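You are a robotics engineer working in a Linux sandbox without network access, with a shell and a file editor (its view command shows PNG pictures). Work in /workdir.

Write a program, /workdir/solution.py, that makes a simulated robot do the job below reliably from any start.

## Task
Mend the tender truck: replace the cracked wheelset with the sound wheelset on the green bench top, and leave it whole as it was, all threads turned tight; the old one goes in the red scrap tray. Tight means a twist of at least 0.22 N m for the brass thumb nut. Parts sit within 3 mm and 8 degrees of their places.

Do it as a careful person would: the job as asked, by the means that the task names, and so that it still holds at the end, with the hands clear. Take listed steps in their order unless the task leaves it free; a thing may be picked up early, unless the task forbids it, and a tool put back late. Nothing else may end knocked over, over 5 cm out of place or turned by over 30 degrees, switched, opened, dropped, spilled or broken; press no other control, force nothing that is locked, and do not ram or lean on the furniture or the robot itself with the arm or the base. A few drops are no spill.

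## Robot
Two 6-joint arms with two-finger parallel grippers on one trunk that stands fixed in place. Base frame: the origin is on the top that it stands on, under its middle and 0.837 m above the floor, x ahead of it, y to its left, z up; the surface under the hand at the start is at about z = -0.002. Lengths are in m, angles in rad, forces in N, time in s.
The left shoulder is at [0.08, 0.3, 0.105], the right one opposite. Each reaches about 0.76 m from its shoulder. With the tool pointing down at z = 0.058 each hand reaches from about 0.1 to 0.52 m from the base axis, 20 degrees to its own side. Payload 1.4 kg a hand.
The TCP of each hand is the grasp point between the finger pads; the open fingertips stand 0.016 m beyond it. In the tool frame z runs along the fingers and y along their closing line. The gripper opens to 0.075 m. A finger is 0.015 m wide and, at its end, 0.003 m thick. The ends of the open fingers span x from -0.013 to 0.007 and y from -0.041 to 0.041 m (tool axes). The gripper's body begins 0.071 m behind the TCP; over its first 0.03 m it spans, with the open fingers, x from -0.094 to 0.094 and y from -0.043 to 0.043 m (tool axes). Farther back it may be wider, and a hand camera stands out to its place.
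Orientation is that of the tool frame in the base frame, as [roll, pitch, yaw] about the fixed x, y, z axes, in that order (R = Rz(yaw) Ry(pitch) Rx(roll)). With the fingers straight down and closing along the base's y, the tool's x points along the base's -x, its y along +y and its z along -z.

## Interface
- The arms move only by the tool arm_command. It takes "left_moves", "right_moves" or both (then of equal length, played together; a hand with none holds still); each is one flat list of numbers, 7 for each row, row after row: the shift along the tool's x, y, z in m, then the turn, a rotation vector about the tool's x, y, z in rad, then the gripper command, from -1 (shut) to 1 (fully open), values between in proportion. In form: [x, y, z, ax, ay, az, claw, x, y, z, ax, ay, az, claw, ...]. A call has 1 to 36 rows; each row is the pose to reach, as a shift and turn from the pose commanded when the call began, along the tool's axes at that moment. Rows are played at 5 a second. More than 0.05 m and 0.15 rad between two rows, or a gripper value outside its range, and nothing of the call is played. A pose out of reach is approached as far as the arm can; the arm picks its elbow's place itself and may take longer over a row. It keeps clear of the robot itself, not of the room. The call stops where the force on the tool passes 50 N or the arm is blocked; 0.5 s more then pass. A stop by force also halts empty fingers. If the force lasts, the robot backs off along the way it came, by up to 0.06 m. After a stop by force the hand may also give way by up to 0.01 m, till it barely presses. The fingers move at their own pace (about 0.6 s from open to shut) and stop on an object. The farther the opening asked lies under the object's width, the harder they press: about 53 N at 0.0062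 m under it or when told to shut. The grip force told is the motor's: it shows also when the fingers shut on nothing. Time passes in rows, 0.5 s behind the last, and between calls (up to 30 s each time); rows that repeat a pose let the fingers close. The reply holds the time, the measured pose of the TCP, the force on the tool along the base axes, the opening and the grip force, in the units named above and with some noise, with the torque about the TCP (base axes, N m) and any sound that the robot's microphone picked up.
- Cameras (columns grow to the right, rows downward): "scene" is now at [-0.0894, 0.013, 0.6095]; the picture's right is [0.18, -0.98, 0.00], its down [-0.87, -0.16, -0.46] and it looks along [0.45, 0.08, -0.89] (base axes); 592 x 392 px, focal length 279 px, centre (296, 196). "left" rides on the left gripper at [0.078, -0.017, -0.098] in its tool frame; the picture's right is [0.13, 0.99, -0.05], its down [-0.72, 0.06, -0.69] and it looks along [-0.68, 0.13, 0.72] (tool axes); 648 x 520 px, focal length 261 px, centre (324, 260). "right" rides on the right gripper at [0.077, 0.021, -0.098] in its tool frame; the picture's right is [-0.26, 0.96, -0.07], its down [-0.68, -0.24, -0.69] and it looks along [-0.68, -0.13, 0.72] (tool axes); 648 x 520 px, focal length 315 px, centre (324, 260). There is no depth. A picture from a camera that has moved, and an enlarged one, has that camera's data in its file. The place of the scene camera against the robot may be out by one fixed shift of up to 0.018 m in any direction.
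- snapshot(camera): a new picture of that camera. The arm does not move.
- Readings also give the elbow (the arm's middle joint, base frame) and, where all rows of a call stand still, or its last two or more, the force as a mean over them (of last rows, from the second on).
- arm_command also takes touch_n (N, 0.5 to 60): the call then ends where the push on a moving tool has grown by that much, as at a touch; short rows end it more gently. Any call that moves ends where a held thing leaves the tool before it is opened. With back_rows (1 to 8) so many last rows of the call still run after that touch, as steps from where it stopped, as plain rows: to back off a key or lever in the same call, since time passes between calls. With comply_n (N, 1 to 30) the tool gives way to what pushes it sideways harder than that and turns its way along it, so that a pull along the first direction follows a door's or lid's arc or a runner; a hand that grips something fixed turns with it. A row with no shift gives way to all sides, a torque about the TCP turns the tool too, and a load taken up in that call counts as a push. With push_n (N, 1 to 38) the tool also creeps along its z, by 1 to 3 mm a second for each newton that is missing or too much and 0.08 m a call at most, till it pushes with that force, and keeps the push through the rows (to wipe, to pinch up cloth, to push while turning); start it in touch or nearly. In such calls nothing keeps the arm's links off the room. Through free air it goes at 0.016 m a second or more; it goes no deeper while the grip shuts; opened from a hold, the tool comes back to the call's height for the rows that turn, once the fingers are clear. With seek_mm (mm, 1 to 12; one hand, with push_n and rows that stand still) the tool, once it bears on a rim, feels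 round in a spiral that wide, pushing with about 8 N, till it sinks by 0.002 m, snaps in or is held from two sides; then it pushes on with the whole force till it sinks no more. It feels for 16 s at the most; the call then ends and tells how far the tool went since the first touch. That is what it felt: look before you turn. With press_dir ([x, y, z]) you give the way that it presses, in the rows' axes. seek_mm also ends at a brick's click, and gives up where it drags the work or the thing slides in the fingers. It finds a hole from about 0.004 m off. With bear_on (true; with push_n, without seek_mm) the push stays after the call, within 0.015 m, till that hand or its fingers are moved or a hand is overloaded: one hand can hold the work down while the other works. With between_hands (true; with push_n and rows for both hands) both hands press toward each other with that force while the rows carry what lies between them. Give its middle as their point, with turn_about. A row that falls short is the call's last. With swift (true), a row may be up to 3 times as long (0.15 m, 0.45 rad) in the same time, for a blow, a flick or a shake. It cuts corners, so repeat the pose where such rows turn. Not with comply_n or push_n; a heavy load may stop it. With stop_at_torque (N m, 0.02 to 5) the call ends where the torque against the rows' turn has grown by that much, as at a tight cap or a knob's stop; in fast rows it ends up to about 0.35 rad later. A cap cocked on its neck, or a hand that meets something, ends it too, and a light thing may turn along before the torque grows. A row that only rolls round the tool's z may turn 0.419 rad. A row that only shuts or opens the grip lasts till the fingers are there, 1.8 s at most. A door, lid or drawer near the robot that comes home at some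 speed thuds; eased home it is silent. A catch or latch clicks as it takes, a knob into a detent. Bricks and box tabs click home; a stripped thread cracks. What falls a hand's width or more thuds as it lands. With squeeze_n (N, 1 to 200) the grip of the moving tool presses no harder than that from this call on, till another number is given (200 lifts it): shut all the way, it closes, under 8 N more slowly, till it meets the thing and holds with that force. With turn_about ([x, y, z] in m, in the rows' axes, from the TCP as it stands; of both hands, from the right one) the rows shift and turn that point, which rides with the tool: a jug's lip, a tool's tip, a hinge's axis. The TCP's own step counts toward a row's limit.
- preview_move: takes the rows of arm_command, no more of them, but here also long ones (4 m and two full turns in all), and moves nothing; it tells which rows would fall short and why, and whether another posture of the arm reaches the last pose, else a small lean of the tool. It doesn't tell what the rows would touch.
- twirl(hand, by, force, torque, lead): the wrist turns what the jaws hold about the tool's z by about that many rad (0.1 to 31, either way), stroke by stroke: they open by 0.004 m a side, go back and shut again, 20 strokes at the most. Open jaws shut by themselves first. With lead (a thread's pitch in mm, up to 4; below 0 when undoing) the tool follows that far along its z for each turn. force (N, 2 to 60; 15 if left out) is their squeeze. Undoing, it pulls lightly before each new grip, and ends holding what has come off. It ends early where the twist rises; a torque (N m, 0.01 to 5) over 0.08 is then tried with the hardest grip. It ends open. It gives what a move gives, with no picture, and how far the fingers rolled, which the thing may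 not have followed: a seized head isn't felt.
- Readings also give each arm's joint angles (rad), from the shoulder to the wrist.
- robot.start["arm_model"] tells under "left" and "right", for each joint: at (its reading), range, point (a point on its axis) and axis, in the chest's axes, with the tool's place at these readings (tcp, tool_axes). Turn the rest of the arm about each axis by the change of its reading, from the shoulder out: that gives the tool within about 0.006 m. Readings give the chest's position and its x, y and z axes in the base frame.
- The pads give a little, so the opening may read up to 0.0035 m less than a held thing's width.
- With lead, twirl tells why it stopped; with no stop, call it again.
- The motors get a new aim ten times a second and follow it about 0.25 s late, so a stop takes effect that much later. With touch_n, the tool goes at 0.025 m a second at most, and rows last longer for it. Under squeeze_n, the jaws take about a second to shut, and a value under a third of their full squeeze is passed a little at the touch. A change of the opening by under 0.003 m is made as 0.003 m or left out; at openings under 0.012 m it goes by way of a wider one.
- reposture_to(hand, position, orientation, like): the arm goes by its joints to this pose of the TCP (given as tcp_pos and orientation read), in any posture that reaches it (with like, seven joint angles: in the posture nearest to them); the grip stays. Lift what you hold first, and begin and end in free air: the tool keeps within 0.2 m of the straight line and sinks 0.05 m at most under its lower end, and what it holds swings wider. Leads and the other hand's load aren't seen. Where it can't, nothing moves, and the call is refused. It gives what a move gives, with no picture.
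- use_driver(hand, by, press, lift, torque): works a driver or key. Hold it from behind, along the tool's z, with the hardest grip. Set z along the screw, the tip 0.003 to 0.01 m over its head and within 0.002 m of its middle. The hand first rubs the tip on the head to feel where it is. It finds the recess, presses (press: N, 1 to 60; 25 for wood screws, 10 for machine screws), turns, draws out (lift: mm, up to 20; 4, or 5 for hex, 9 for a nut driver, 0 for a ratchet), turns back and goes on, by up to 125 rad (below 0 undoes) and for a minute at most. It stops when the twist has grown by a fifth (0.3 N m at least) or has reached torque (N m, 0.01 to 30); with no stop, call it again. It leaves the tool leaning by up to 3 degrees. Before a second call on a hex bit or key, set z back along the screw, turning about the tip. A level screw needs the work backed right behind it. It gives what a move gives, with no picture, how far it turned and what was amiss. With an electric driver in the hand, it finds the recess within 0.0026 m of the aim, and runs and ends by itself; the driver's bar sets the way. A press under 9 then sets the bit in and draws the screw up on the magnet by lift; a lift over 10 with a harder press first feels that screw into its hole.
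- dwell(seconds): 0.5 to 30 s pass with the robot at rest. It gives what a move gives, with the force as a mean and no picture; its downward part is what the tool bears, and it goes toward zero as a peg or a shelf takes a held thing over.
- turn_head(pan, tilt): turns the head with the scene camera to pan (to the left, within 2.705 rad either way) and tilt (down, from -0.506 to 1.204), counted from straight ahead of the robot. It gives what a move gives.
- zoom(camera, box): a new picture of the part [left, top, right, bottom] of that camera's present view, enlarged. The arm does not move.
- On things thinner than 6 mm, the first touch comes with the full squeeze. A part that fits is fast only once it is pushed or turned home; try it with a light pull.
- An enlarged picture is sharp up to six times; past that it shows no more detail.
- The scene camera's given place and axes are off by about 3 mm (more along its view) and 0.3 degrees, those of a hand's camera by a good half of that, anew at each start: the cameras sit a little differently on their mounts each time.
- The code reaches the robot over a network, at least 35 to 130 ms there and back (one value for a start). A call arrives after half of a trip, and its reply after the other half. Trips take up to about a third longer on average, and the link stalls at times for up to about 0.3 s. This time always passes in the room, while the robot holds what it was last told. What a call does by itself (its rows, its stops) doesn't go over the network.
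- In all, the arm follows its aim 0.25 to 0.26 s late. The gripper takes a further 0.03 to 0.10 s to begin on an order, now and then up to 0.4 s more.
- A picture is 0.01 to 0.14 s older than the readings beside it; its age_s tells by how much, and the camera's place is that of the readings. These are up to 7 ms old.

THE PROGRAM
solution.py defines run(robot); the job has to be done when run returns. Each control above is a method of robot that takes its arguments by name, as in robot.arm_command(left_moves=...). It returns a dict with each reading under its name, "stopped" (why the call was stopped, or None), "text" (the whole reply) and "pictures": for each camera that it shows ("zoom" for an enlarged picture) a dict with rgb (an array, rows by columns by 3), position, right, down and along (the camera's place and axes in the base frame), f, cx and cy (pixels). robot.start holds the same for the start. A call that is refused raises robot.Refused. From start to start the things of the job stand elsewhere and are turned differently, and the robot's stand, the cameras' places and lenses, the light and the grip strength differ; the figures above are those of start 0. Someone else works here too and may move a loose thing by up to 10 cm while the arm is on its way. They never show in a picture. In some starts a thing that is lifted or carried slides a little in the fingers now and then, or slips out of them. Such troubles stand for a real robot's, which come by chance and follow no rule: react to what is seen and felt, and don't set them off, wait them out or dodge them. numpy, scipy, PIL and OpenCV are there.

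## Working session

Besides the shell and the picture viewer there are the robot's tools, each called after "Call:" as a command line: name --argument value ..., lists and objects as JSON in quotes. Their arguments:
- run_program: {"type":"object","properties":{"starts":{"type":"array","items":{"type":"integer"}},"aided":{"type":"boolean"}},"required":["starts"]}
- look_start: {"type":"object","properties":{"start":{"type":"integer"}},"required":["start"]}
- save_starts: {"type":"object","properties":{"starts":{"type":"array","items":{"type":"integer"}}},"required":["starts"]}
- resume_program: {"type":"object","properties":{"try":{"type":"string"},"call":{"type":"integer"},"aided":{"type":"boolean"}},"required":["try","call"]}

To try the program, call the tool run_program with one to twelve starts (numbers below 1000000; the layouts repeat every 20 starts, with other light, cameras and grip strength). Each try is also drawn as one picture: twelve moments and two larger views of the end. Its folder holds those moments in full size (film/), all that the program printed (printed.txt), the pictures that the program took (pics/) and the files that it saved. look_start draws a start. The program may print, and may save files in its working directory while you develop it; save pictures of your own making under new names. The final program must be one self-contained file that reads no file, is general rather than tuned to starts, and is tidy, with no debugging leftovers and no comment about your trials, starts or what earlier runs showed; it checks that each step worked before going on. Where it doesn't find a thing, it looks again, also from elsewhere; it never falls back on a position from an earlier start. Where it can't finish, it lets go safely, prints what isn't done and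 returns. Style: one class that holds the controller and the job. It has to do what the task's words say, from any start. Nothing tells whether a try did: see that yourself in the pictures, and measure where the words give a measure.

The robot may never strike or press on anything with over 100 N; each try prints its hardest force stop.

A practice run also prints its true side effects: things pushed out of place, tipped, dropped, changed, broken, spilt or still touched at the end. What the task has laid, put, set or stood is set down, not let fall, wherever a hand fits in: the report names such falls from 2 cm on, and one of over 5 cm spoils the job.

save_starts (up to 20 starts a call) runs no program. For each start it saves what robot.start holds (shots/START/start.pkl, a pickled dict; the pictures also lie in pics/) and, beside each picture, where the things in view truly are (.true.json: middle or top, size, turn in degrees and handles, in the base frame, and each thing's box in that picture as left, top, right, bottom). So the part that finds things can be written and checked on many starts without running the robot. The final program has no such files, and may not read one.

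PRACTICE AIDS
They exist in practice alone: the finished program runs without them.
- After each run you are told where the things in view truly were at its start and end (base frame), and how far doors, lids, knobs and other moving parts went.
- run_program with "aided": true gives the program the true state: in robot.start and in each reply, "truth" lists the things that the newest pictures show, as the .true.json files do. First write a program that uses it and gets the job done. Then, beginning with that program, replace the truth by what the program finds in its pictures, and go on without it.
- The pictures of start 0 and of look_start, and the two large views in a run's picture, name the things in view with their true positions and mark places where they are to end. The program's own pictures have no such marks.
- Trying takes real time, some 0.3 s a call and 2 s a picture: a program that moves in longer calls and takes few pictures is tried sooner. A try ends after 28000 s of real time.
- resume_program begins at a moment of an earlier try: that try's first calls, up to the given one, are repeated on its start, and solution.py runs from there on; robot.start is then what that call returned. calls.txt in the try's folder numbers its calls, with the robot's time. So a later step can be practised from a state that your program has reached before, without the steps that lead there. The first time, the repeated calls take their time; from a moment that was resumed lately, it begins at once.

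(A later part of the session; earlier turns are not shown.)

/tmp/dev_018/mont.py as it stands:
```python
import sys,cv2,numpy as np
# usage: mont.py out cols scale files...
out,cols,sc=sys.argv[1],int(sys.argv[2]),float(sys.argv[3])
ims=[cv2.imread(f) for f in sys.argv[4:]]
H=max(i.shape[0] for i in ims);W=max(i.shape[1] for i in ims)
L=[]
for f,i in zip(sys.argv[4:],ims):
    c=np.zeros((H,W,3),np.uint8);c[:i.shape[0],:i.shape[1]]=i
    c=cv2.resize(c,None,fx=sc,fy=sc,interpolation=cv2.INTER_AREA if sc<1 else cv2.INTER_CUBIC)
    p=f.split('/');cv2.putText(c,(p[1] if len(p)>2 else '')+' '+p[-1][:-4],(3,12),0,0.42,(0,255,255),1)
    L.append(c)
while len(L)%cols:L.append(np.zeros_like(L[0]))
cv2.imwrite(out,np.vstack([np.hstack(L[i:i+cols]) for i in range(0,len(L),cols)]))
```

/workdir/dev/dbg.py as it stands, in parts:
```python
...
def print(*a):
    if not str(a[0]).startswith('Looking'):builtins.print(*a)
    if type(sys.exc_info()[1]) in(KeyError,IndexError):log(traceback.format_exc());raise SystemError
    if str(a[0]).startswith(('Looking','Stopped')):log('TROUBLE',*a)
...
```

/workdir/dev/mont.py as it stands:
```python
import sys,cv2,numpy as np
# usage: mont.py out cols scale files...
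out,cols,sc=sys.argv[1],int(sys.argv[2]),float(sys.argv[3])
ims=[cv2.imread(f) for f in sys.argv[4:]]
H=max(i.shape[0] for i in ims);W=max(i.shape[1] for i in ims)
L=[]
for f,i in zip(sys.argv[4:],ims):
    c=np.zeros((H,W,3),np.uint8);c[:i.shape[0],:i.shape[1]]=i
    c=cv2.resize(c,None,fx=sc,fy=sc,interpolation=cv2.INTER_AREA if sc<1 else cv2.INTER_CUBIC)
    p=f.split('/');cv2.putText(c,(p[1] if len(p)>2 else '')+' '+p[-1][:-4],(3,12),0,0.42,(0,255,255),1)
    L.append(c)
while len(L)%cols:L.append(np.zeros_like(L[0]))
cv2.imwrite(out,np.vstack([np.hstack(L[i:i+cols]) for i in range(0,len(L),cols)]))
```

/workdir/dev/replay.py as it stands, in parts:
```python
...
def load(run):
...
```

Call:
run_program --starts '[85,86,87,88,89,90,91,92]' --aided true

```text
start 85: the program ran to its end; ended at 785 s after 912 calls; force stops 0; side effects: none; picture: runs/033_start85/film.png
truly, at the start (base frame, m): sound wheelset middle [0.257, 0.072, 0.052], turned -88.0 degrees; sound wheelset middle [0.175, -0.185, 0.03], turned -71.0 degrees; maple keeper plate middle [0.259, 0.016, 0.062], turned -88.0 degrees; brass thumb nut middle [0.259, 0.016, 0.075], turned -88.0 degrees; cracked wheelset middle [0.26, -0.04, 0.052], turned -88.0 degrees; red scrap tray top [0.268, 0.244, 0.003], turned -89.0 degrees; red scrap tray middle [0.268, 0.244, 0.011], turned -89.0 degrees; round smokebox front middle [0.283, -0.378, 0.022], turned -32.0 degrees; tender truck leaflet middle [0.506, 0.077, 0.128], turned -83.0 degrees; walnut tender truck middle [0.259, 0.016, 0.043], turned -88.0 degrees; notched wheelset holder middle [0.175, -0.186, 0.017], turned -71.0 degrees; brass bell middle [0.158, -0.466, 0.026], turned -103.0 degrees; locomotive boiler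 leaflet middle [0.566, -0.598, 0.128], turned -86.0 degrees; tall oak dome middle [0.146, -0.52, 0.03], turned -103.0 degrees; banded locomotive boiler middle [0.311, -0.636, 0.054], turned -77.0 degrees; long dowel-hole holder middle [0.14, -0.544, 0.008], turned -103.0 degrees
truly, at the end (base frame, m): sound wheelset middle [0.257, 0.073, 0.052], turned -89.0 degrees; sound wheelset middle [0.259, -0.039, 0.052], turned -89.0 degrees; maple keeper plate middle [0.259, 0.017, 0.062], turned -88.0 degrees; brass thumb nut middle [0.259, 0.017, 0.075], turned -34.0 degrees; cracked wheelset middle [0.268, 0.253, 0.029], turned -90.0 degrees; red scrap tray top [0.268, 0.244, 0.003], turned -89.0 degrees; round smokebox front middle [0.283, -0.378, 0.022], turned -32.0 degrees; red scrap tray middle [0.268, 0.244, 0.011], turned -89.0 degrees; notched wheelset holder middle [0.175, -0.186, 0.017], turned -71.0 degrees; brass bell middle [0.158, -0.466, 0.026], turned -103.0 degrees; tall oak dome middle [0.146, -0.52, 0.03], turned -103.0 degrees; long dowel-hole holder middle [0.14, -0.544, 0.008], turned -103.0 degrees; walnut tender truck middle [0.259, 0.017, 0.043], turned -89.0 degrees; tender truck leaflet middle [0.506, 0.077, 0.128], turned -83.0 degrees; banded locomotive boiler middle [0.311, -0.636, 0.054], turned -77.0 degrees; locomotive boiler leaflet middle [0.566, -0.598, 0.128], turned -86.0 degrees
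The truck is mended, and the cracked wheelset lies in the scrap tray.

start 86: the program ran to its end; ended at 791 s after 907 calls; force stops 0; side effects: none; picture: runs/033_start86/film.png
truly, at the start (base frame, m): sound wheelset middle [0.336, 0.025, 0.045], turned -85.0 degrees; sound wheelset middle [0.23, -0.105, 0.024], turned 71.0 degrees; maple keeper plate middle [0.341, -0.028, 0.055], turned -85.0 degrees; brass thumb nut middle [0.341, -0.028, 0.067], turned -85.0 degrees; cracked wheelset middle [0.346, -0.081, 0.045], turned -85.0 degrees; red scrap tray top [0.314, 0.196, -0.001], turned -86.0 degrees; round smokebox front middle [0.392, -0.37, 0.019], turned -38.0 degrees; red scrap tray middle [0.314, 0.196, 0.009], turned -86.0 degrees; brass bell middle [0.294, -0.48, 0.023], turned -99.0 degrees; notched wheelset holder middle [0.229, -0.105, 0.012], turned -109.0 degrees; walnut tender truck middle [0.341, -0.028, 0.036], turned -85.0 degrees; tender truck leaflet middle [0.588, -0.063, 0.122], turned -88.0 degrees; long dowel-hole holder middle [0.283, -0.551, 0.004], turned -99.0 degrees; red headlamp middle [0.278, -0.579, 0.022], turned -9.0 degrees; banded locomotive boiler middle [0.447, -0.621, 0.054], turned -81.0 degrees; locomotive boiler leaflet middle [0.678, -0.647, 0.122], turned -84.0 degrees
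truly, at the end (base frame, m): sound wheelset middle [0.336, 0.025, 0.045], turned -85.0 degrees; sound wheelset middle [0.346, -0.081, 0.045], turned 95.0 degrees; maple keeper plate middle [0.341, -0.028, 0.055], turned -85.0 degrees; brass thumb nut middle [0.341, -0.028, 0.067], turned 23.0 degrees; cracked wheelset middle [0.318, 0.192, 0.024], turned -86.0 degrees; red scrap tray top [0.315, 0.196, -0.001], turned -86.0 degrees; round smokebox front middle [0.392, -0.37, 0.019], turned -38.0 degrees; red scrap tray middle [0.315, 0.196, 0.009], turned -86.0 degrees; brass bell middle [0.294, -0.48, 0.023], turned -99.0 degrees; tall oak dome middle [0.286, -0.529, 0.027], turned -99.0 degrees; notched wheelset holder middle [0.229, -0.105, 0.012], turned -109.0 degrees; long dowel-hole holder middle [0.283, -0.551, 0.004], turned -99.0 degrees; red headlamp middle [0.278, -0.579, 0.022], turned -9.0 degrees; walnut tender truck middle [0.341, -0.028, 0.036], turned -85.0 degrees; banded locomotive boiler middle [0.447, -0.621, 0.054], turned -81.0 degrees; tender truck leaflet middle [0.588, -0.063, 0.122], turned -88.0 degrees
The truck is mended, and the cracked wheelset lies in the scrap tray.

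start 87: the program crashed; ended at 23 s after 37 calls; force stops 0; side effects: none; picture: runs/033_start87/film.png
truly, at the start (base frame, m): sound wheelset middle [0.251, 0.06, 0.043], turned -88.0 degrees; sound wheelset middle [0.174, -0.194, 0.022], turned 105.0 degrees; maple keeper plate middle [0.253, 0.007, 0.052], turned -88.0 degrees; brass thumb nut middle [0.253, 0.007, 0.064], turned -88.0 degrees; cracked wheelset middle [0.255, -0.045, 0.043], turned -88.0 degrees; red scrap tray top [0.23, 0.224, -0.002], turned -91.0 degrees; round smokebox front middle [0.373, -0.326, 0.017], turned -102.0 degrees; red scrap tray middle [0.23, 0.224, 0.007], turned -91.0 degrees; tender truck leaflet middle [0.472, -0.045, 0.116], turned -83.0 degrees; notched wheelset holder middle [0.174, -0.194, 0.01], turned -75.0 degrees; locomotive boiler leaflet middle [0.506, -0.594, 0.116], turned -77.0 degrees; red headlamp middle [0.17, -0.505, 0.019], turned 56.0 degrees; tall oak dome middle [0.13, -0.474, 0.025], turned -38.0 degrees; long dowel-hole holder middle [0.147, -0.488, 0.002], turned -38.0 degrees; walnut tender truck middle [0.253, 0.007, 0.034], turned -88.0 degrees; banded locomotive boiler middle [0.305, -0.621, 0.049], turned -93.0 degrees
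truly, at the end (base frame, m): sound wheelset middle [0.251, 0.06, 0.043], turned -88.0 degrees; sound wheelset middle [0.174, -0.194, 0.022], turned 105.0 degrees; maple keeper plate middle [0.253, 0.007, 0.052], turned -88.0 degrees; brass thumb nut middle [0.253, 0.007, 0.064], turned -88.0 degrees; cracked wheelset middle [0.255, -0.045, 0.043], turned -88.0 degrees; red scrap tray top [0.23, 0.224, -0.002], turned -91.0 degrees; round smokebox front middle [0.373, -0.326, 0.017], turned -102.0 degrees; red scrap tray middle [0.23, 0.224, 0.007], turned -91.0 degrees; notched wheelset holder middle [0.174, -0.194, 0.01], turned -75.0 degrees; long dowel-hole holder middle [0.147, -0.488, 0.002], turned -38.0 degrees; banded locomotive boiler middle [0.305, -0.621, 0.049], turned -93.0 degrees; walnut tender truck middle [0.253, 0.007, 0.034], turned -88.0 degrees; tender truck leaflet middle [0.472, -0.045, 0.116], turned -83.0 degrees; locomotive boiler leaflet middle [0.506, -0.594, 0.116], turned -77.0 degrees
Stopped: the truck, the tray and the sound wheelset are not all to be seen. Not done: find the truck, the tray and the sound wheelset; take the thumb nut off; take the keeper plate off; scrap the cracked wheelset; fit the sound wheelset; put the keeper plate back; put the nut on and tighten it; centre the wheelsets; check the work.
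EXC KeyError: 'nut'
Traceback (most recent call last):
  File "solution.py", line 1846, in run
    spy.m=m;trial(m)
            ~~~~~^^^
  File "solution.py", line 1853, in trial
    if m.frames['nut'].parent!='truck': return
       ~~~~~~~~^^^^^^^
KeyError: 'nut'

During handling of the above exception, another exception occurred:

Traceback (most recent call last):
  File "solution.py", line 1847, in run
    except Exception: log(traceback.format_exc());print('EXC',traceback.format_exc().split('\n')[-2])
                                                  ~~~~~^^^^^^^^^^^^^^^^^^^^^^^^^^^^^^^^^^^^^^^^^^^^^^
  File "solution.py", line 1746, in print
    if type(sys.exc_info()[1]) in(KeyError,IndexError):log(traceback.format_exc());raise SystemError
                                                                                   ^^^^^^^^^^^^^^^^^
SystemError

start 88: the program ran to its end; ended at 1077 s after 1000 calls; force stops 0; side effects: none; picture: runs/033_start88/film.png
truly, at the start (base frame, m): sound wheelset middle [0.29, 0.134, 0.049], turned -84.0 degrees; sound wheelset middle [0.163, -0.105, 0.027], turned 85.0 degrees; maple keeper plate middle [0.295, 0.081, 0.058], turned -84.0 degrees; brass thumb nut middle [0.295, 0.081, 0.07], turned -84.0 degrees; cracked wheelset middle [0.301, 0.028, 0.049], turned -84.0 degrees; red scrap tray top [0.279, 0.277, 0.002], turned -87.0 degrees; round smokebox front middle [0.439, -0.269, 0.019], turned -134.0 degrees; brass bell middle [0.326, -0.338, 0.022], turned -110.0 degrees; tender truck leaflet middle [0.489, 0.224, 0.11], turned -79.0 degrees; tall oak dome middle [0.309, -0.385, 0.026], turned -110.0 degrees; long dowel-hole holder middle [0.301, -0.405, 0.006], turned -110.0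 degrees; red scrap tray middle [0.279, 0.277, 0.01], turned -87.0 degrees; red headlamp middle [0.291, -0.432, 0.021], turned -20.0 degrees; banded locomotive boiler middle [0.406, -0.509, 0.048], turned -97.0 degrees; walnut tender truck middle [0.295, 0.081, 0.04], turned -84.0 degrees; locomotive boiler leaflet middle [0.626, -0.481, 0.11], turned -84.0 degrees
truly, at the end (base frame, m): sound wheelset middle [0.29, 0.134, 0.049], turned -84.0 degrees; sound wheelset middle [0.302, 0.028, 0.049], turned 96.0 degrees; maple keeper plate middle [0.296, 0.081, 0.058], turned -84.0 degrees; brass thumb nut middle [0.296, 0.081, 0.07], turned -111.0 degrees; cracked wheelset middle [0.277, 0.285, 0.027], turned -56.0 degrees; red scrap tray top [0.279, 0.277, 0.002], turned -87.0 degrees; brass bell middle [0.326, -0.338, 0.022], turned -110.0 degrees; tall oak dome middle [0.309, -0.385, 0.026], turned -110.0 degrees; red scrap tray middle [0.279, 0.277, 0.01], turned -87.0 degrees; red headlamp middle [0.291, -0.432, 0.021], turned -20.0 degrees; long dowel-hole holder middle [0.301, -0.405, 0.006], turned -110.0 degrees; round smokebox front middle [0.439, -0.269, 0.019], turned -134.0 degrees; tender truck leaflet middle [0.489, 0.224, 0.11], turned -79.0 degrees; banded locomotive boiler middle [0.406, -0.509, 0.048], turned -97.0 degrees; notched wheelset holder middle [0.163, -0.105, 0.015], turned -95.0 degrees; walnut tender truck middle [0.296, 0.081, 0.04], turned -84.0 degrees
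The truck is mended, and the cracked wheelset lies in the scrap tray.

start 89: the program ran to its end; ended at 807 s after 844 calls; force stops 0; side effects: none; picture: runs/033_start89/film.png
truly, at the start (base frame, m): sound wheelset middle [0.302, 0.056, 0.05], turned -88.0 degrees; sound wheelset middle [0.228, -0.247, 0.027], turned -119.0 degrees; maple keeper plate middle [0.304, 0.0, 0.06], turned -88.0 degrees; brass thumb nut middle [0.304, 0.0, 0.072], turned -88.0 degrees; cracked wheelset middle [0.306, -0.055, 0.05], turned -88.0 degrees; red scrap tray top [0.291, 0.232, 0.002], turned -88.0 degrees; round smokebox front middle [0.351, -0.336, 0.023], turned -131.0 degrees; red scrap tray middle [0.291, 0.232, 0.012], turned -88.0 degrees; notched wheelset holder middle [0.228, -0.248, 0.015], turned -119.0 degrees; brass bell middle [0.215, -0.481, 0.028], turned -108.0 degrees; banded locomotive boiler middle [0.346, -0.598, 0.062], turned -98.0 degrees; tall oak dome middle [0.198, -0.533, 0.033], turned -108.0 degrees; walnut tender truck middle [0.304, 0.0, 0.04], turned -88.0 degrees; tender truck leaflet middle [0.537, 0.005, 0.139], turned -79.0 degrees; locomotive boiler leaflet middle [0.588, -0.589, 0.139], turned -89.0 degrees; long dowel-hole holder middle [0.19, -0.556, 0.007], turned -108.0 degrees
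truly, at the end (base frame, m): sound wheelset middle [0.302, 0.056, 0.05], turned -88.0 degrees; sound wheelset middle [0.306, -0.055, 0.05], turned -88.0 degrees; maple keeper plate middle [0.304, 0.001, 0.06], turned -88.0 degrees; brass thumb nut middle [0.304, 0.001, 0.072], turned -42.0 degrees; cracked wheelset middle [0.287, 0.237, 0.028], turned -89.0 degrees; red scrap tray top [0.291, 0.232, 0.002], turned -88.0 degrees; round smokebox front middle [0.351, -0.336, 0.023], turned -131.0 degrees; notched wheelset holder middle [0.228, -0.248, 0.015], turned -119.0 degrees; red scrap tray middle [0.291, 0.232, 0.012], turned -88.0 degrees; brass bell middle [0.215, -0.481, 0.028], turned -108.0 degrees; tall oak dome middle [0.198, -0.533, 0.033], turned -108.0 degrees; long dowel-hole holder middle [0.19, -0.556, 0.007], turned -108.0 degrees; banded locomotive boiler middle [0.346, -0.598, 0.062], turned -98.0 degrees; walnut tender truck middle [0.304, 0.001, 0.04], turned -88.0 degrees; tender truck leaflet middle [0.537, 0.005, 0.139], turned -79.0 degrees; locomotive boiler leaflet middle [0.588, -0.589, 0.139], turned -89.0 degrees
The truck is mended, and the cracked wheelset lies in the scrap tray.

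start 90: the program ran to its end; ended at 865 s after 958 calls; force stops 0; side effects: none; picture: runs/033_start90/film.png
truly, at the start (base frame, m): sound wheelset middle [0.345, 0.072, 0.055], turned -86.0 degrees; sound wheelset middle [0.352, -0.251, 0.031], turned -112.0 degrees; maple keeper plate middle [0.35, 0.014, 0.065], turned -86.0 degrees; brass thumb nut middle [0.35, 0.014, 0.078], turned -86.0 degrees; cracked wheelset middle [0.354, -0.044, 0.055], turned -86.0 degrees; red scrap tray top [0.315, 0.256, 0.004], turned -86.0 degrees; notched wheelset holder middle [0.351, -0.252, 0.018], turned -112.0 degrees; red scrap tray middle [0.315, 0.256, 0.013], turned -86.0 degrees; round smokebox front middle [0.398, -0.414, 0.024], turned -32.0 degrees; brass bell middle [0.268, -0.529, 0.028], turned -100.0 degrees; walnut tender truck middle [0.35, 0.014, 0.045], turned -86.0 degrees; tender truck leaflet middle [0.611, -0.057, 0.138], turned -88.0 degrees; tall oak dome middle [0.258, -0.585, 0.033], turned -100.0 degrees; long dowel-hole holder middle [0.254, -0.609, 0.009], turned -100.0 degrees; red headlamp middle [0.248, -0.641, 0.027], turned -10.0 degrees; banded locomotive boiler middle [0.452, -0.689, 0.059], turned -92.0 degrees
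truly, at the end (base frame, m): sound wheelset middle [0.345, 0.072, 0.055], turned -86.0 degrees; sound wheelset middle [0.354, -0.044, 0.055], turned -86.0 degrees; maple keeper plate middle [0.35, 0.014, 0.065], turned -86.0 degrees; brass thumb nut middle [0.35, 0.014, 0.078], turned 82.0 degrees; cracked wheelset middle [0.324, 0.257, 0.031], turned -56.0 degrees; red scrap tray top [0.315, 0.256, 0.004], turned -86.0 degrees; notched wheelset holder middle [0.351, -0.252, 0.018], turned -112.0 degrees; red scrap tray middle [0.315, 0.256, 0.013], turned -86.0 degrees; round smokebox front middle [0.398, -0.414, 0.024], turned -32.0 degrees; brass bell middle [0.268, -0.529, 0.028], turned -100.0 degrees; tall oak dome middle [0.258, -0.585, 0.033], turned -100.0 degrees; long dowel-hole holder middle [0.254, -0.609, 0.009], turned -100.0 degrees; walnut tender truck middle [0.35, 0.014, 0.045], turned -86.0 degrees; tender truck leaflet middle [0.611, -0.057, 0.138], turned -88.0 degrees; banded locomotive boiler middle [0.452, -0.689, 0.059], turned -92.0 degrees
The truck is mended, and the cracked wheelset lies in the scrap tray.

start 91: the program ran to its end; ended at 806 s after 962 calls; force stops 0; side effects: none; picture: runs/033_start91/film.png
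truly, at the start (base frame, m): sound wheelset middle [0.27, 0.025, 0.045], turned -84.0 degrees; sound wheelset middle [0.298, -0.22, 0.023], turned -122.0 degrees; maple keeper plate middle [0.275, -0.028, 0.054], turned -84.0 degrees; brass thumb nut middle [0.275, -0.028, 0.066], turned -84.0 degrees; cracked wheelset middle [0.28, -0.081, 0.045], turned -84.0 degrees; red scrap tray top [0.256, 0.199, -0.002], turned -93.0 degrees; round smokebox front middle [0.365, -0.351, 0.018], turned -43.0 degrees; notched wheelset holder middle [0.297, -0.22, 0.011], turned -122.0 degrees; red scrap tray middle [0.256, 0.199, 0.006], turned -93.0 degrees; brass bell middle [0.206, -0.495, 0.022], turned -100.0 degrees; tender truck leaflet middle [0.511, -0.02, 0.123], turned -91.0 degrees; walnut tender truck middle [0.275, -0.028, 0.035], turned -84.0 degrees; tall oak dome middle [0.197, -0.548, 0.026], turned -100.0 degrees; banded locomotive boiler middle [0.362, -0.647, 0.052], turned -84.0 degrees; long dowel-hole holder middle [0.193, -0.572, 0.003], turned -100.0 degrees; locomotive boiler leaflet middle [0.575, -0.614, 0.123], turned -70.0 degrees
truly, at the end (base frame, m): sound wheelset middle [0.268, 0.025, 0.045], turned -84.0 degrees; sound wheelset middle [0.28, -0.081, 0.045], turned -84.0 degrees; maple keeper plate middle [0.275, -0.028, 0.054], turned -85.0 degrees; brass thumb nut middle [0.275, -0.028, 0.066], turned -12.0 degrees; cracked wheelset middle [0.256, 0.193, 0.023], turned -93.0 degrees; red scrap tray top [0.256, 0.199, -0.002], turned -93.0 degrees; round smokebox front middle [0.365, -0.351, 0.018], turned -43.0 degrees; notched wheelset holder middle [0.298, -0.22, 0.011], turned -122.0 degrees; red scrap tray middle [0.256,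 0.199, 0.006], turned -93.0 degrees; brass bell middle [0.206, -0.495, 0.022], turned -100.0 degrees; tall oak dome middle [0.197, -0.548, 0.026], turned -100.0 degrees; long dowel-hole holder middle [0.193, -0.572, 0.003], turned -100.0 degrees; walnut tender truck middle [0.275, -0.028, 0.035], turned -85.0 degrees; banded locomotive boiler middle [0.362, -0.647, 0.052], turned -84.0 degrees; tender truck leaflet middle [0.511, -0.02, 0.123], turned -91.0 degrees; locomotive boiler leaflet middle [0.575, -0.614, 0.123], turned -70.0 degrees
The truck is mended, and the cracked wheelset lies in the scrap tray.

start 92: the program ran to its end; ended at 830 s after 923 calls; force stops 0; side effects: none; picture: runs/033_start92/film.png
truly, at the start (base frame, m): sound wheelset middle [0.313, 0.075, 0.047], turned -88.0 degrees; sound wheelset middle [0.361, -0.212, 0.023], turned 100.0 degrees; maple keeper plate middle [0.315, 0.018, 0.057], turned -88.0 degrees; brass thumb nut middle [0.315, 0.018, 0.07], turned -88.0 degrees; cracked wheelset middle [0.318, -0.04, 0.047], turned -88.0 degrees; red scrap tray top [0.303, 0.245, -0.004], turned -88.0 degrees; notched wheelset holder middle [0.361, -0.213, 0.01], turned -80.0 degrees; round smokebox front middle [0.442, -0.395, 0.016], turned -140.0 degrees; red scrap tray middle [0.303, 0.245, 0.005], turned -88.0 degrees; tender truck leaflet middle [0.543, 0.053, 0.13], turned -85.0 degrees; tall oak dome middle [0.227, -0.512, 0.023], turned -105.0 degrees; walnut tender truck middle [0.315, 0.018, 0.037], turned -88.0 degrees; long dowel-hole holder middle [0.221, -0.536, 0.001], turned -105.0 degrees; banded locomotive boiler middle [0.393, -0.622, 0.048], turned -76.0 degrees; red headlamp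 middle [0.213, -0.567, 0.018], turned -15.0 degrees; locomotive boiler leaflet middle [0.653, -0.653, 0.13], turned -88.0 degrees
truly, at the end (base frame, m): sound wheelset middle [0.313, 0.075, 0.047], turned -88.0 degrees; sound wheelset middle [0.317, -0.04, 0.047], turned 92.0 degrees; maple keeper plate middle [0.315, 0.018, 0.057], turned -87.0 degrees; brass thumb nut middle [0.315, 0.018, 0.07], turned -173.0 degrees; cracked wheelset middle [0.299, 0.255, 0.023], turned -58.0 degrees; red scrap tray top [0.303, 0.245, -0.004], turned -88.0 degrees; red scrap tray middle [0.303, 0.245, 0.005], turned -88.0 degrees; brass bell middle [0.242, -0.457, 0.019], turned -105.0 degrees; notched wheelset holder middle [0.361, -0.213, 0.01], turned -80.0 degrees; tall oak dome middle [0.227, -0.512, 0.023], turned -105.0 degrees; round smokebox front middle [0.442, -0.395, 0.016], turned -140.0 degrees; long dowel-hole holder middle [0.221, -0.536, 0.001], turned -105.0 degrees; red headlamp middle [0.213, -0.567, 0.018], turned -15.0 degrees; walnut tender truck middle [0.315, 0.018, 0.037], turned -88.0 degrees; banded locomotive boiler middle [0.393, -0.622, 0.048], turned -76.0 degrees; tender truck leaflet middle [0.543, 0.053, 0.13], turned -85.0 degrees
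The truck is mended, and the cracked wheelset lies in the scrap tray.
```

```bash
cd /workdir/dev; python3 sm.py 033; for d in ../runs/033_*; do echo $d $(grep -o "stop_at_torque': 0.[234][0-9]*" $d/out.txt | cut -d' ' -f2) $(grep -ci "crack[s ]\|sound:" $d/out.txt); grep GAUGE $d/out.txt | awk '{printf "%s/%d ", $4,$8} END{print ""}'; done; cut -c1-150 ../runs/033_start87/out.txt | grep -v "^  File\|^    " | head -32; ls ../runs/033_start87/pics | grep png | tr '\n' ' '; cat pp.py
```

```text
start85 |und@19 |nut>be@147 |kee>be@287 |cra>tr@354 |spa>tr@409 |kee>tr@470 TROUBLE@536(keeper lies otherwise than) ->None |kee>tr@539 |nut>tr@641 |tig@752 |gau@876 real 863 s
start86 |und@19 |nut>be@150 |kee>be@267 LEFT@316 TROUBLE@316(keeper has slipped out) ->truck |kee>be@318 |cra>tr@379 |spa>tr@443 |kee>tr@502 |nut>tr@604 |tig@744 |gau@865 real 901 s
start87 TROUBLE@2(the tray and the) FAIL@2 KeyError: 'nut' FAIL@2 KeyError: 'nut'
start88 |und@19 |nut>be@159 |kee>be@289 LEFT@341 TROUBLE@341(keeper has slipped out) ->None |kee>be@343 |cra>tr@442 |spa>tr@496 |kee>tr@563 |nut>tr@659 |tig@805 |gau@944 real 1330 s
start89 |und@19 |nut>be@150 |kee>be@278 |cra>tr@342 |spa>tr@398 |kee>tr@450 |nut>tr@546 |tig@667 |gau@788 real 927 s
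start90 |und@19 |nut>be@156 |kee>be@258 |cra>tr@316 |spa>tr@370 |kee>tr@444 |nut>tr@549 |tig@706 |gau@911 real 1000 s
start91 |und@19 |nut>be@141 |kee>be@277 |cra>tr@343 |spa>tr@404 |kee>tr@462 |nut>tr@562 |tig@680 |gau@918 real 922 s
start92 |und@19 |nut>be@147 |kee>be@277 |cra>tr@341 |spa>tr@401 |kee>tr@483 |nut>tr@588 |tig@710 |gau@878 real 1018 s
../runs/033_start85 0.46 0
0.02/0 0.13/0 0.32/0 0.39/1 0.42/2 0.61/3 0.53/4 0.69/5 
../runs/033_start86 0.46 0
-0.01/0 0.11/1 0.32/1 0.39/1 0.45/2 0.45/3 0.45/4 0.51/6 0.51/7 0.54/8 0.44/9 
../runs/033_start87 0

../runs/033_start88 0.46 0
0.04/0 0.12/0 0.26/0 0.38/1 0.43/2 0.42/3 0.46/4 0.49/5 0.49/5 0.51/6 0.51/6 0.46/7 0.41/7 0.46/8 0.38/8 0.39/8 0.38/8 0.36/9 
../runs/033_start89 0.46 0
-0.01/0 0.06/0 0.11/0 0.14/0 0.21/0 0.21/0 0.24/0 0.29/1 0.42/1 0.4/2 0.48/2 0.48/4 0.47/5 0.48/6 0.51/7 0.56/8 0.59/8 0.6/9 
../runs/033_start90 0.46 0
0.01/0 0.12/0 0.23/0 0.38/1 0.49/2 0.66/3 0.47/4 0.57/5 0.58/6 0.61/7 0.62/8 0.65/9 
../runs/033_start91 0.46 0
0.01/0 0.11/-1 0.24/-1 0.43/-1 0.44/1 0.47/2 0.49/2 0.52/4 0.55/5 0.54/6 0.6/7 0.57/9 
../runs/033_start92 0.46 0
-0.06/0 0.13/0 0.28/0 0.38/1 0.44/2 0.47/3 0.48/4 0.5/5 0.5/6 0.61/8 0.58/9 
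1 3s arm_c l n12 aim[267.8, 318.0, 180.8]  at [269.5, 318.4, 181.9] F [1.2, -0.5, 1.4] Tz 0.02 gap 75.1 0.0 q [1.43, -0.08]  
2 6s arm_c r n12 aim[267.8, -318.0, 180.8]  at [270.1, -318.1, 180.7] F [0.8, 0.6, 0.2] Tz -0.01 gap 75.1 0.0 q [1.43, -0.07]  
   fit@3 left left=0.96 s=1.0000
   fit@4 right right=0.93 s=1.0000
   fit@9 scene+scene plates=0.98 s=1.0000
   fit@11 scene jig=0.22 truck=0.11 nut=0.13 keeper=0.12 cracked=0.12 sound=0.11 s=0.9919
   fit@12 scene jig=0.25 truck=0.13 nut=0.12 keeper=0.11 cracked=0.13 sound=0.13 s=1.0354
   fit@13 scene jig=0.25 truck=0.14 nut=0.12 keeper=0.09 cracked=0.12 sound=0.10 s=1.0271
   fit@14 scene jig=0.26 truck=0.13 nut=0.09 keeper=0.11 cracked=0.16 sound=0.20 s=0.9895
   fit@15 scene jig=0.20 truck=0.14 nut=0.09 keeper=0.12 cracked=0.13 sound=0.12 s=0.9943
   fit@20 scene+scene plates=0.98 s=1.0000
   fit@22 scene jig=0.33 truck=0.11 nut=0.11 keeper=0.11 cracked=0.16 sound=0.23 s=0.8966
   fit@23 scene jig=0.26 truck=0.14 nut=0.12 keeper=0.13 cracked=0.11 sound=0.13 s=1.0662
   fit@24 scene jig=0.30 truck=0.11 nut=0.14 keeper=0.12 cracked=0.12 sound=0.11 s=0.9206
   fit@25 scene jig=0.25 truck=0.12 nut=0.08 keeper=0.12 cracked=0.14 sound=0.10 s=1.0384
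   fit@26 scene jig=0.29 truck=0.13 nut=0.12 keeper=0.14 cracked=0.12 sound=0.12 s=0.9190
   fit@31 scene+scene plates=0.98 s=1.0000
   fit@33 scene jig=0.27 truck=0.14 nut=0.10 keeper=0.11 cracked=0.12 sound=0.21 s=1.0461
   fit@34 scene jig=0.27 truck=0.13 nut=0.09 keeper=0.10 cracked=0.12 sound=0.11 s=1.0124
   fit@35 scene jig=0.21 truck=0.14 nut=0.11 keeper=0.11 cracked=0.12 sound=0.12 s=0.9774
   fit@36 scene jig=0.27 truck=0.14 nut=0.11 keeper=0.12 cracked=0.13 sound=0.11 s=1.0345
   fit@37 scene jig=0.24 truck=0.12 nut=0.11 keeper=0.12 cracked=0.10 sound=0.11 s=1.0414
TROUBLE Stopped: the truck, the tray and the sound wheelset are not all to be seen. Not done: find the truck, the tray and the sound wheelset; take th
Traceback (most recent call last):
KeyError: 'nut'

Traceback (most recent call last):
KeyError: 'nut'

000_left.png 000_right.png 000_scene.png 004_left.png 005_right.png 007_scene.png 008_scene.png 009_zoom.png 010_zoom.png 011_scene.png 012_zoom.png 013_zoom.png 014_zoom.png 015_zoom.png 016_zoom.png 018_scene.png 019_scene.png 020_zoom.png 021_zoom.png 022_scene.png 023_zoom.png 024_zoom.png 025_zoom.png 026_zoom.png 027_zoom.png 029_scene.png 030_scene.png 031_zoom.png 032_zoom.png 033_scene.png 034_zoom.png 035_zoom.png 036_zoom.png 037_zoom.png 038_zoom.png # pp.py RUN scale n1 n2 ...: montage of the raw pictures of these calls -> /tmp/a.png
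import sys,subprocess
exec(open('/workdir/dev/replay.py').read())
fs=[]
for a in sys.argv[3:]:
    if 'start' in a: tape=load(a);continue
    n=int(a)
    while not tape[n][2]['pictures']:n+=1
    fs.append(list(tape[n][2]['pictures'].values())[0]['file']);print(n,tape[n][:2])
subprocess.run(['python3','/workdir/dev/mont.py','/tmp/a.png',sys.argv[1],sys.argv[2]]+fs)
```

```bash
cd /workdir/dev; cat replay.py; python3 mont.py /tmp/a.png 2 1 ../runs/033_start87/pics/011_scene.png ../runs/033_start87/pics/012_zoom.png ../runs/031_start67/pics/011_scene.png ../runs/033_start87/pics/004_left.png; ls -d ../runs/* | wc -l; du -sh ../runs; df -h /workdir | tail -1
```

```text
# offline access to a run: load(run) -> tape with pictures; state(run,n) -> Dbg object; view(m,tape,n)
import pickle,glob,os,sys
os.makedirs('/tmp/rp',exist_ok=True);os.chdir('/tmp/rp')
exec(open('/workdir/dev/sol.py').read());exec(open('/workdir/dev/dbg.py').read())
def log(*a):print(*a)
def load(run):
    d=sorted(glob.glob('/workdir/runs/%s*'%run))[0];tape=pickle.load(open(d+'/tape.pkl','rb'))
    files=[f for f in sorted(glob.glob(d+'/pics/*.png'),key=lambda f:int(os.path.basename(f).split('_')[0])) if '/000_' not in f]
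    k=0 if os.path.exists(d+'/pics/000_scene.png') else len(tape[0][2]['pictures'])
    for i,(n,a,r) in enumerate(tape):
        for c,p in r['pictures'].items():
            if i==0:p['file']=d+'/pics/000_%s.png'%c
            elif k<len(files):p['file']=files[k];k+=1
    return tape
def pic(p):
    return {**p,'rgb':cv2.imread(p['file'])[...,::-1].copy()}
class Fake:
    Refused=Exception;n=0;truth=None
    def zoom(s,**k):return {'pictures':{'zoom':s.p}}
    def preview_move(s,**k):s.n+=1;return {'text':''}
    def snapshot(s,camera):return {'pictures':{camera:s.p}}
def state(run,n):
    d=sorted(glob.glob('/workdir/runs/%s*'%run))[0]
    m=Dbg.__new__(Dbg);vars(m).update(pickle.load(open(d+'/state%d.pkl'%n,'rb')));m.robot=Fake();upgrade(m)
    for k,f in m.frames.items():
        if k in SHAPES:f.shape=SHAPES[k]
    return m
def fresh(tape):
    F=Fake();r=tape[0][2];F.start={**r,'pictures':{c:pic(p) for c,p in r['pictures'].items()}};return Dbg(F)
def view(m,tape,n,off=0):
    for j in range(n-off,-1,-1):
        if 'left_tcp_pos' in tape[j][2]:
            if m.reading is not tape[j][2]: m.note(tape[j][2])
            break
    name,a,r=tape[n-off];m.robot.p=pic(list(r['pictures'].values())[0]);m.robot.n=n;m.robot.truth=r.get('truth')
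    return m.view(a['camera'])
130
18G	../runs
/dev/vda        252G   20G   62G  25% /
```

View /tmp/a.png

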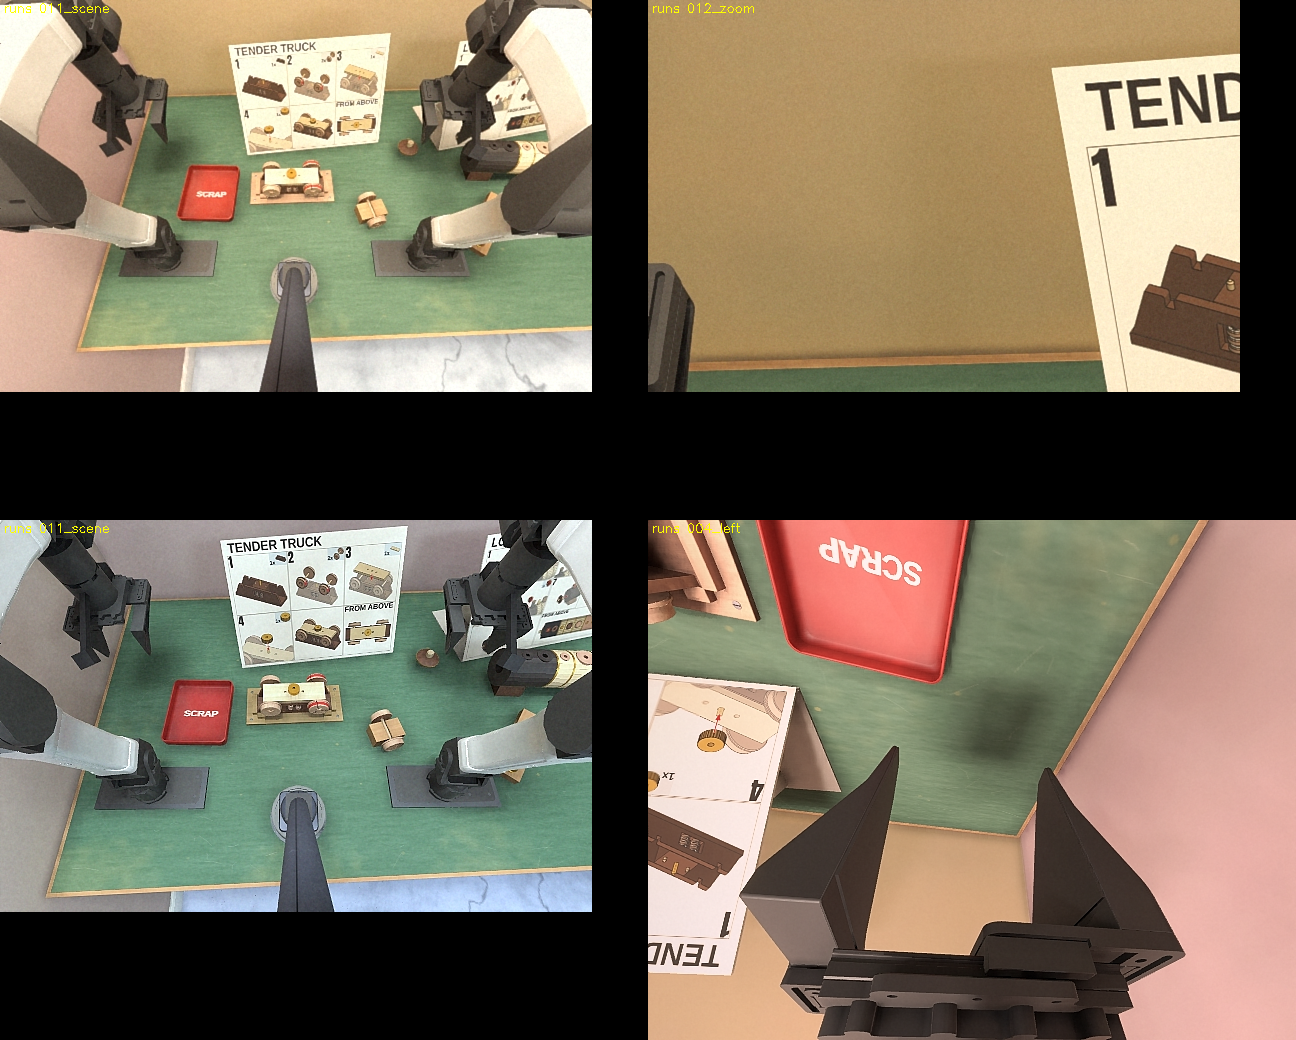

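```bash
cd /workdir/dev; ls ../shots | tr '\n' ' '; ls ../shots/0 ../shots/0/pics; python3 -c "
import json;t=json.load(open('/workdir/shots/0/pics/000_scene.true.json'));print(type(t));print(str(t)[:700])"
```

```text
0 1 10 11 12 13 14 15 16 17 18 19 2 3 4 5 6 7 8 9 ../shots/0:
pics
start.pkl

../shots/0/pics:
000_left.json
000_left.png
000_left.true.json
000_right.json
000_right.png
000_right.true.json
000_scene.json
000_scene.png
000_scene.true.json
<class 'dict'>
{'time_s': 0.0, 'things': [{'name': 'sound wheelset', 'centre': [0.315, 0.077, 0.052], 'size': [0.054, 0.09, 0.054], 'yaw': -94.0, 'tilt': 0, 'foot_top_z': [0.025, 0.079], 'box': [289, 133, 317, 174]}, {'name': 'sound wheelset', 'centre': [0.167, -0.179, 0.029], 'size': [0.054, 0.09, 0.054], 'yaw': -68.0, 'tilt': 12, 'foot_top_z': [-0.003, 0.061], 'box': [386, 207, 422, 252]}, {'name': 'maple keeper plate', 'centre': [0.311, 0.019, 0.063], 'size': [0.15, 0.049, 0.01], 'yaw': -94.0, 'tilt': 0, 'foot_top_z': [0.058, 0.067], 'box': [294, 141, 359, 170]}, {'name': 'brass thumb nut', 'centre': [0.311, 0.019, 0.075], 'size': [0.028, 0.028, 0.016], 'yaw': -94.0, 'tilt': 0, 'foot_top_z': [0.067, 0.0
```

Call:
save_starts --starts '[200,201,202,203,204,205,206,207,208,209,210,211,212,213,214,215,216,217,218,219]'

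```text
shots/200: start.pkl, pics/000_scene.true.json, pics/000_right.true.json, pics/000_left.true.json
shots/201: start.pkl, pics/000_scene.true.json, pics/000_right.true.json, pics/000_left.true.json
shots/202: start.pkl, pics/000_scene.true.json, pics/000_right.true.json, pics/000_left.true.json
shots/203: start.pkl, pics/000_scene.true.json, pics/000_right.true.json, pics/000_left.true.json
shots/204: start.pkl, pics/000_scene.true.json, pics/000_right.true.json, pics/000_left.true.json
shots/205: start.pkl, pics/000_scene.true.json, pics/000_right.true.json, pics/000_left.true.json
shots/206: start.pkl, pics/000_scene.true.json, pics/000_right.true.json, pics/000_left.true.json
shots/207: start.pkl, pics/000_scene.true.json, pics/000_right.true.json, pics/000_left.true.json
shots/208: start.pkl, pics/000_scene.true.json, pics/000_right.true.json, pics/000_left.true.json
shots/209: start.pkl, pics/000_scene.true.json, pics/000_right.true.json, pics/000_left.true.json
shots/210: start.pkl, pics/000_scene.true.json, pics/000_right.true.json, pics/000_left.true.json
shots/211: start.pkl, pics/000_scene.true.json, pics/000_right.true.json, pics/000_left.true.json
shots/212: start.pkl, pics/000_scene.true.json, pics/000_right.true.json, pics/000_left.true.json
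shots/213: start.pkl, pics/000_scene.true.json, pics/000_right.true.json, pics/000_left.true.json
shots/214: start.pkl, pics/000_scene.true.json, pics/000_right.true.json, pics/000_left.true.json
shots/215: start.pkl, pics/000_scene.true.json, pics/000_right.true.json, pics/000_left.true.json
shots/216: start.pkl, pics/000_scene.true.json, pics/000_right.true.json, pics/000_left.true.json
shots/217: start.pkl, pics/000_scene.true.json, pics/000_right.true.json, pics/000_left.true.json
shots/218: start.pkl, pics/000_scene.true.json, pics/000_right.true.json, pics/000_left.true.json
shots/219: start.pkl, pics/000_scene.true.json, pics/000_right.true.json, pics/000_left.true.json
```

Call:
save_starts --starts '[220,221,222,223,224,225,226,227,228,229,230,231,232,233,234,235,236,237,238,239]'

```text
shots/220: start.pkl, pics/000_scene.true.json, pics/000_right.true.json, pics/000_left.true.json
shots/221: start.pkl, pics/000_scene.true.json, pics/000_right.true.json, pics/000_left.true.json
shots/222: start.pkl, pics/000_scene.true.json, pics/000_right.true.json, pics/000_left.true.json
shots/223: start.pkl, pics/000_scene.true.json, pics/000_right.true.json, pics/000_left.true.json
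shots/224: start.pkl, pics/000_scene.true.json, pics/000_right.true.json, pics/000_left.true.json
shots/225: start.pkl, pics/000_scene.true.json, pics/000_right.true.json, pics/000_left.true.json
shots/226: start.pkl, pics/000_scene.true.json, pics/000_right.true.json, pics/000_left.true.json
shots/227: start.pkl, pics/000_scene.true.json, pics/000_right.true.json, pics/000_left.true.json
shots/228: start.pkl, pics/000_scene.true.json, pics/000_right.true.json, pics/000_left.true.json
shots/229: start.pkl, pics/000_scene.true.json, pics/000_right.true.json, pics/000_left.true.json
shots/230: start.pkl, pics/000_scene.true.json, pics/000_right.true.json, pics/000_left.true.json
shots/231: start.pkl, pics/000_scene.true.json, pics/000_right.true.json, pics/000_left.true.json
shots/232: start.pkl, pics/000_scene.true.json, pics/000_right.true.json, pics/000_left.true.json
shots/233: start.pkl, pics/000_scene.true.json, pics/000_right.true.json, pics/000_left.true.json
shots/234: start.pkl, pics/000_scene.true.json, pics/000_right.true.json, pics/000_left.true.json
shots/235: start.pkl, pics/000_scene.true.json, pics/000_right.true.json, pics/000_left.true.json
shots/236: start.pkl, pics/000_scene.true.json, pics/000_right.true.json, pics/000_left.true.json
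shots/237: start.pkl, pics/000_scene.true.json, pics/000_right.true.json, pics/000_left.true.json
shots/238: start.pkl, pics/000_scene.true.json, pics/000_right.true.json, pics/000_left.true.json
shots/239: start.pkl, pics/000_scene.true.json, pics/000_right.true.json, pics/000_left.true.json
```

Call:
save_starts --starts '[240,241,242,243,244,245,246,247,248,249,250,251,252,253,254,255,256,257,258,259]'

```text
shots/240: start.pkl, pics/000_scene.true.json, pics/000_right.true.json, pics/000_left.true.json
shots/241: start.pkl, pics/000_scene.true.json, pics/000_right.true.json, pics/000_left.true.json
shots/242: start.pkl, pics/000_scene.true.json, pics/000_right.true.json, pics/000_left.true.json
shots/243: start.pkl, pics/000_scene.true.json, pics/000_right.true.json, pics/000_left.true.json
shots/244: start.pkl, pics/000_scene.true.json, pics/000_right.true.json, pics/000_left.true.json
shots/245: start.pkl, pics/000_scene.true.json, pics/000_right.true.json, pics/000_left.true.json
shots/246: start.pkl, pics/000_scene.true.json, pics/000_right.true.json, pics/000_left.true.json
shots/247: start.pkl, pics/000_scene.true.json, pics/000_right.true.json, pics/000_left.true.json
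shots/248: start.pkl, pics/000_scene.true.json, pics/000_right.true.json, pics/000_left.true.json
shots/249: start.pkl, pics/000_scene.true.json, pics/000_right.true.json, pics/000_left.true.json
shots/250: start.pkl, pics/000_scene.true.json, pics/000_right.true.json, pics/000_left.true.json
shots/251: start.pkl, pics/000_scene.true.json, pics/000_right.true.json, pics/000_left.true.json
shots/252: start.pkl, pics/000_scene.true.json, pics/000_right.true.json, pics/000_left.true.json
shots/253: start.pkl, pics/000_scene.true.json, pics/000_right.true.json, pics/000_left.true.json
shots/254: start.pkl, pics/000_scene.true.json, pics/000_right.true.json, pics/000_left.true.json
shots/255: start.pkl, pics/000_scene.true.json, pics/000_right.true.json, pics/000_left.true.json
shots/256: start.pkl, pics/000_scene.true.json, pics/000_right.true.json, pics/000_left.true.json
shots/257: start.pkl, pics/000_scene.true.json, pics/000_right.true.json, pics/000_left.true.json
shots/258: start.pkl, pics/000_scene.true.json, pics/000_right.true.json, pics/000_left.true.json
shots/259: start.pkl, pics/000_scene.true.json, pics/000_right.true.json, pics/000_left.true.json
```

Call:
save_starts --starts '[260,261,262,263,264,265,266,267,268,269,270,271,272,273,274,275,276,277,278,279]'

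```text
shots/260: start.pkl, pics/000_scene.true.json, pics/000_right.true.json, pics/000_left.true.json
shots/261: start.pkl, pics/000_scene.true.json, pics/000_right.true.json, pics/000_left.true.json
shots/262: start.pkl, pics/000_scene.true.json, pics/000_right.true.json, pics/000_left.true.json
shots/263: start.pkl, pics/000_scene.true.json, pics/000_right.true.json, pics/000_left.true.json
shots/264: start.pkl, pics/000_scene.true.json, pics/000_right.true.json, pics/000_left.true.json
shots/265: start.pkl, pics/000_scene.true.json, pics/000_right.true.json, pics/000_left.true.json
shots/266: start.pkl, pics/000_scene.true.json, pics/000_right.true.json, pics/000_left.true.json
shots/267: start.pkl, pics/000_scene.true.json, pics/000_right.true.json, pics/000_left.true.json
shots/268: start.pkl, pics/000_scene.true.json, pics/000_right.true.json, pics/000_left.true.json
shots/269: start.pkl, pics/000_scene.true.json, pics/000_right.true.json, pics/000_left.true.json
shots/270: start.pkl, pics/000_scene.true.json, pics/000_right.true.json, pics/000_left.true.json
shots/271: start.pkl, pics/000_scene.true.json, pics/000_right.true.json, pics/000_left.true.json
shots/272: start.pkl, pics/000_scene.true.json, pics/000_right.true.json, pics/000_left.true.json
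shots/273: start.pkl, pics/000_scene.true.json, pics/000_right.true.json, pics/000_left.true.json
shots/274: start.pkl, pics/000_scene.true.json, pics/000_right.true.json, pics/000_left.true.json
shots/275: start.pkl, pics/000_scene.true.json, pics/000_right.true.json, pics/000_left.true.json
shots/276: start.pkl, pics/000_scene.true.json, pics/000_right.true.json, pics/000_left.true.json
shots/277: start.pkl, pics/000_scene.true.json, pics/000_right.true.json, pics/000_left.true.json
shots/278: start.pkl, pics/000_scene.true.json, pics/000_right.true.json, pics/000_left.true.json
shots/279: start.pkl, pics/000_scene.true.json, pics/000_right.true.json, pics/000_left.true.json
```

Call:
save_starts --starts '[280,281,282,283,284,285,286,287,288,289,290,291,292,293,294,295,296,297,298,299]'

```text
shots/280: start.pkl, pics/000_scene.true.json, pics/000_right.true.json, pics/000_left.true.json
shots/281: start.pkl, pics/000_scene.true.json, pics/000_right.true.json, pics/000_left.true.json
shots/282: start.pkl, pics/000_scene.true.json, pics/000_right.true.json, pics/000_left.true.json
shots/283: start.pkl, pics/000_scene.true.json, pics/000_right.true.json, pics/000_left.true.json
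shots/284: start.pkl, pics/000_scene.true.json, pics/000_right.true.json, pics/000_left.true.json
shots/285: start.pkl, pics/000_scene.true.json, pics/000_right.true.json, pics/000_left.true.json
shots/286: start.pkl, pics/000_scene.true.json, pics/000_right.true.json, pics/000_left.true.json
shots/287: start.pkl, pics/000_scene.true.json, pics/000_right.true.json, pics/000_left.true.json
shots/288: start.pkl, pics/000_scene.true.json, pics/000_right.true.json, pics/000_left.true.json
shots/289: start.pkl, pics/000_scene.true.json, pics/000_right.true.json, pics/000_left.true.json
shots/290: start.pkl, pics/000_scene.true.json, pics/000_right.true.json, pics/000_left.true.json
shots/291: start.pkl, pics/000_scene.true.json, pics/000_right.true.json, pics/000_left.true.json
shots/292: start.pkl, pics/000_scene.true.json, pics/000_right.true.json, pics/000_left.true.json
shots/293: start.pkl, pics/000_scene.true.json, pics/000_right.true.json, pics/000_left.true.json
shots/294: start.pkl, pics/000_scene.true.json, pics/000_right.true.json, pics/000_left.true.json
shots/295: start.pkl, pics/000_scene.true.json, pics/000_right.true.json, pics/000_left.true.json
shots/296: start.pkl, pics/000_scene.true.json, pics/000_right.true.json, pics/000_left.true.json
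shots/297: start.pkl, pics/000_scene.true.json, pics/000_right.true.json, pics/000_left.true.json
shots/298: start.pkl, pics/000_scene.true.json, pics/000_right.true.json, pics/000_left.true.json
shots/299: start.pkl, pics/000_scene.true.json, pics/000_right.true.json, pics/000_left.true.json
```

```bash
cd /workdir/dev; python3 - <<'EOF'
import cv2,numpy as np
ims=[cv2.resize(cv2.imread('/workdir/shots/%d/pics/000_scene.png'%k),(148,98),interpolation=cv2.INTER_AREA) for k in range(200,300)]
cv2.imwrite('/tmp/a.png',np.vstack([np.hstack(ims[i:i+10]) for i in range(0,100,10)]))
EOF
```

```text
(no output)
```

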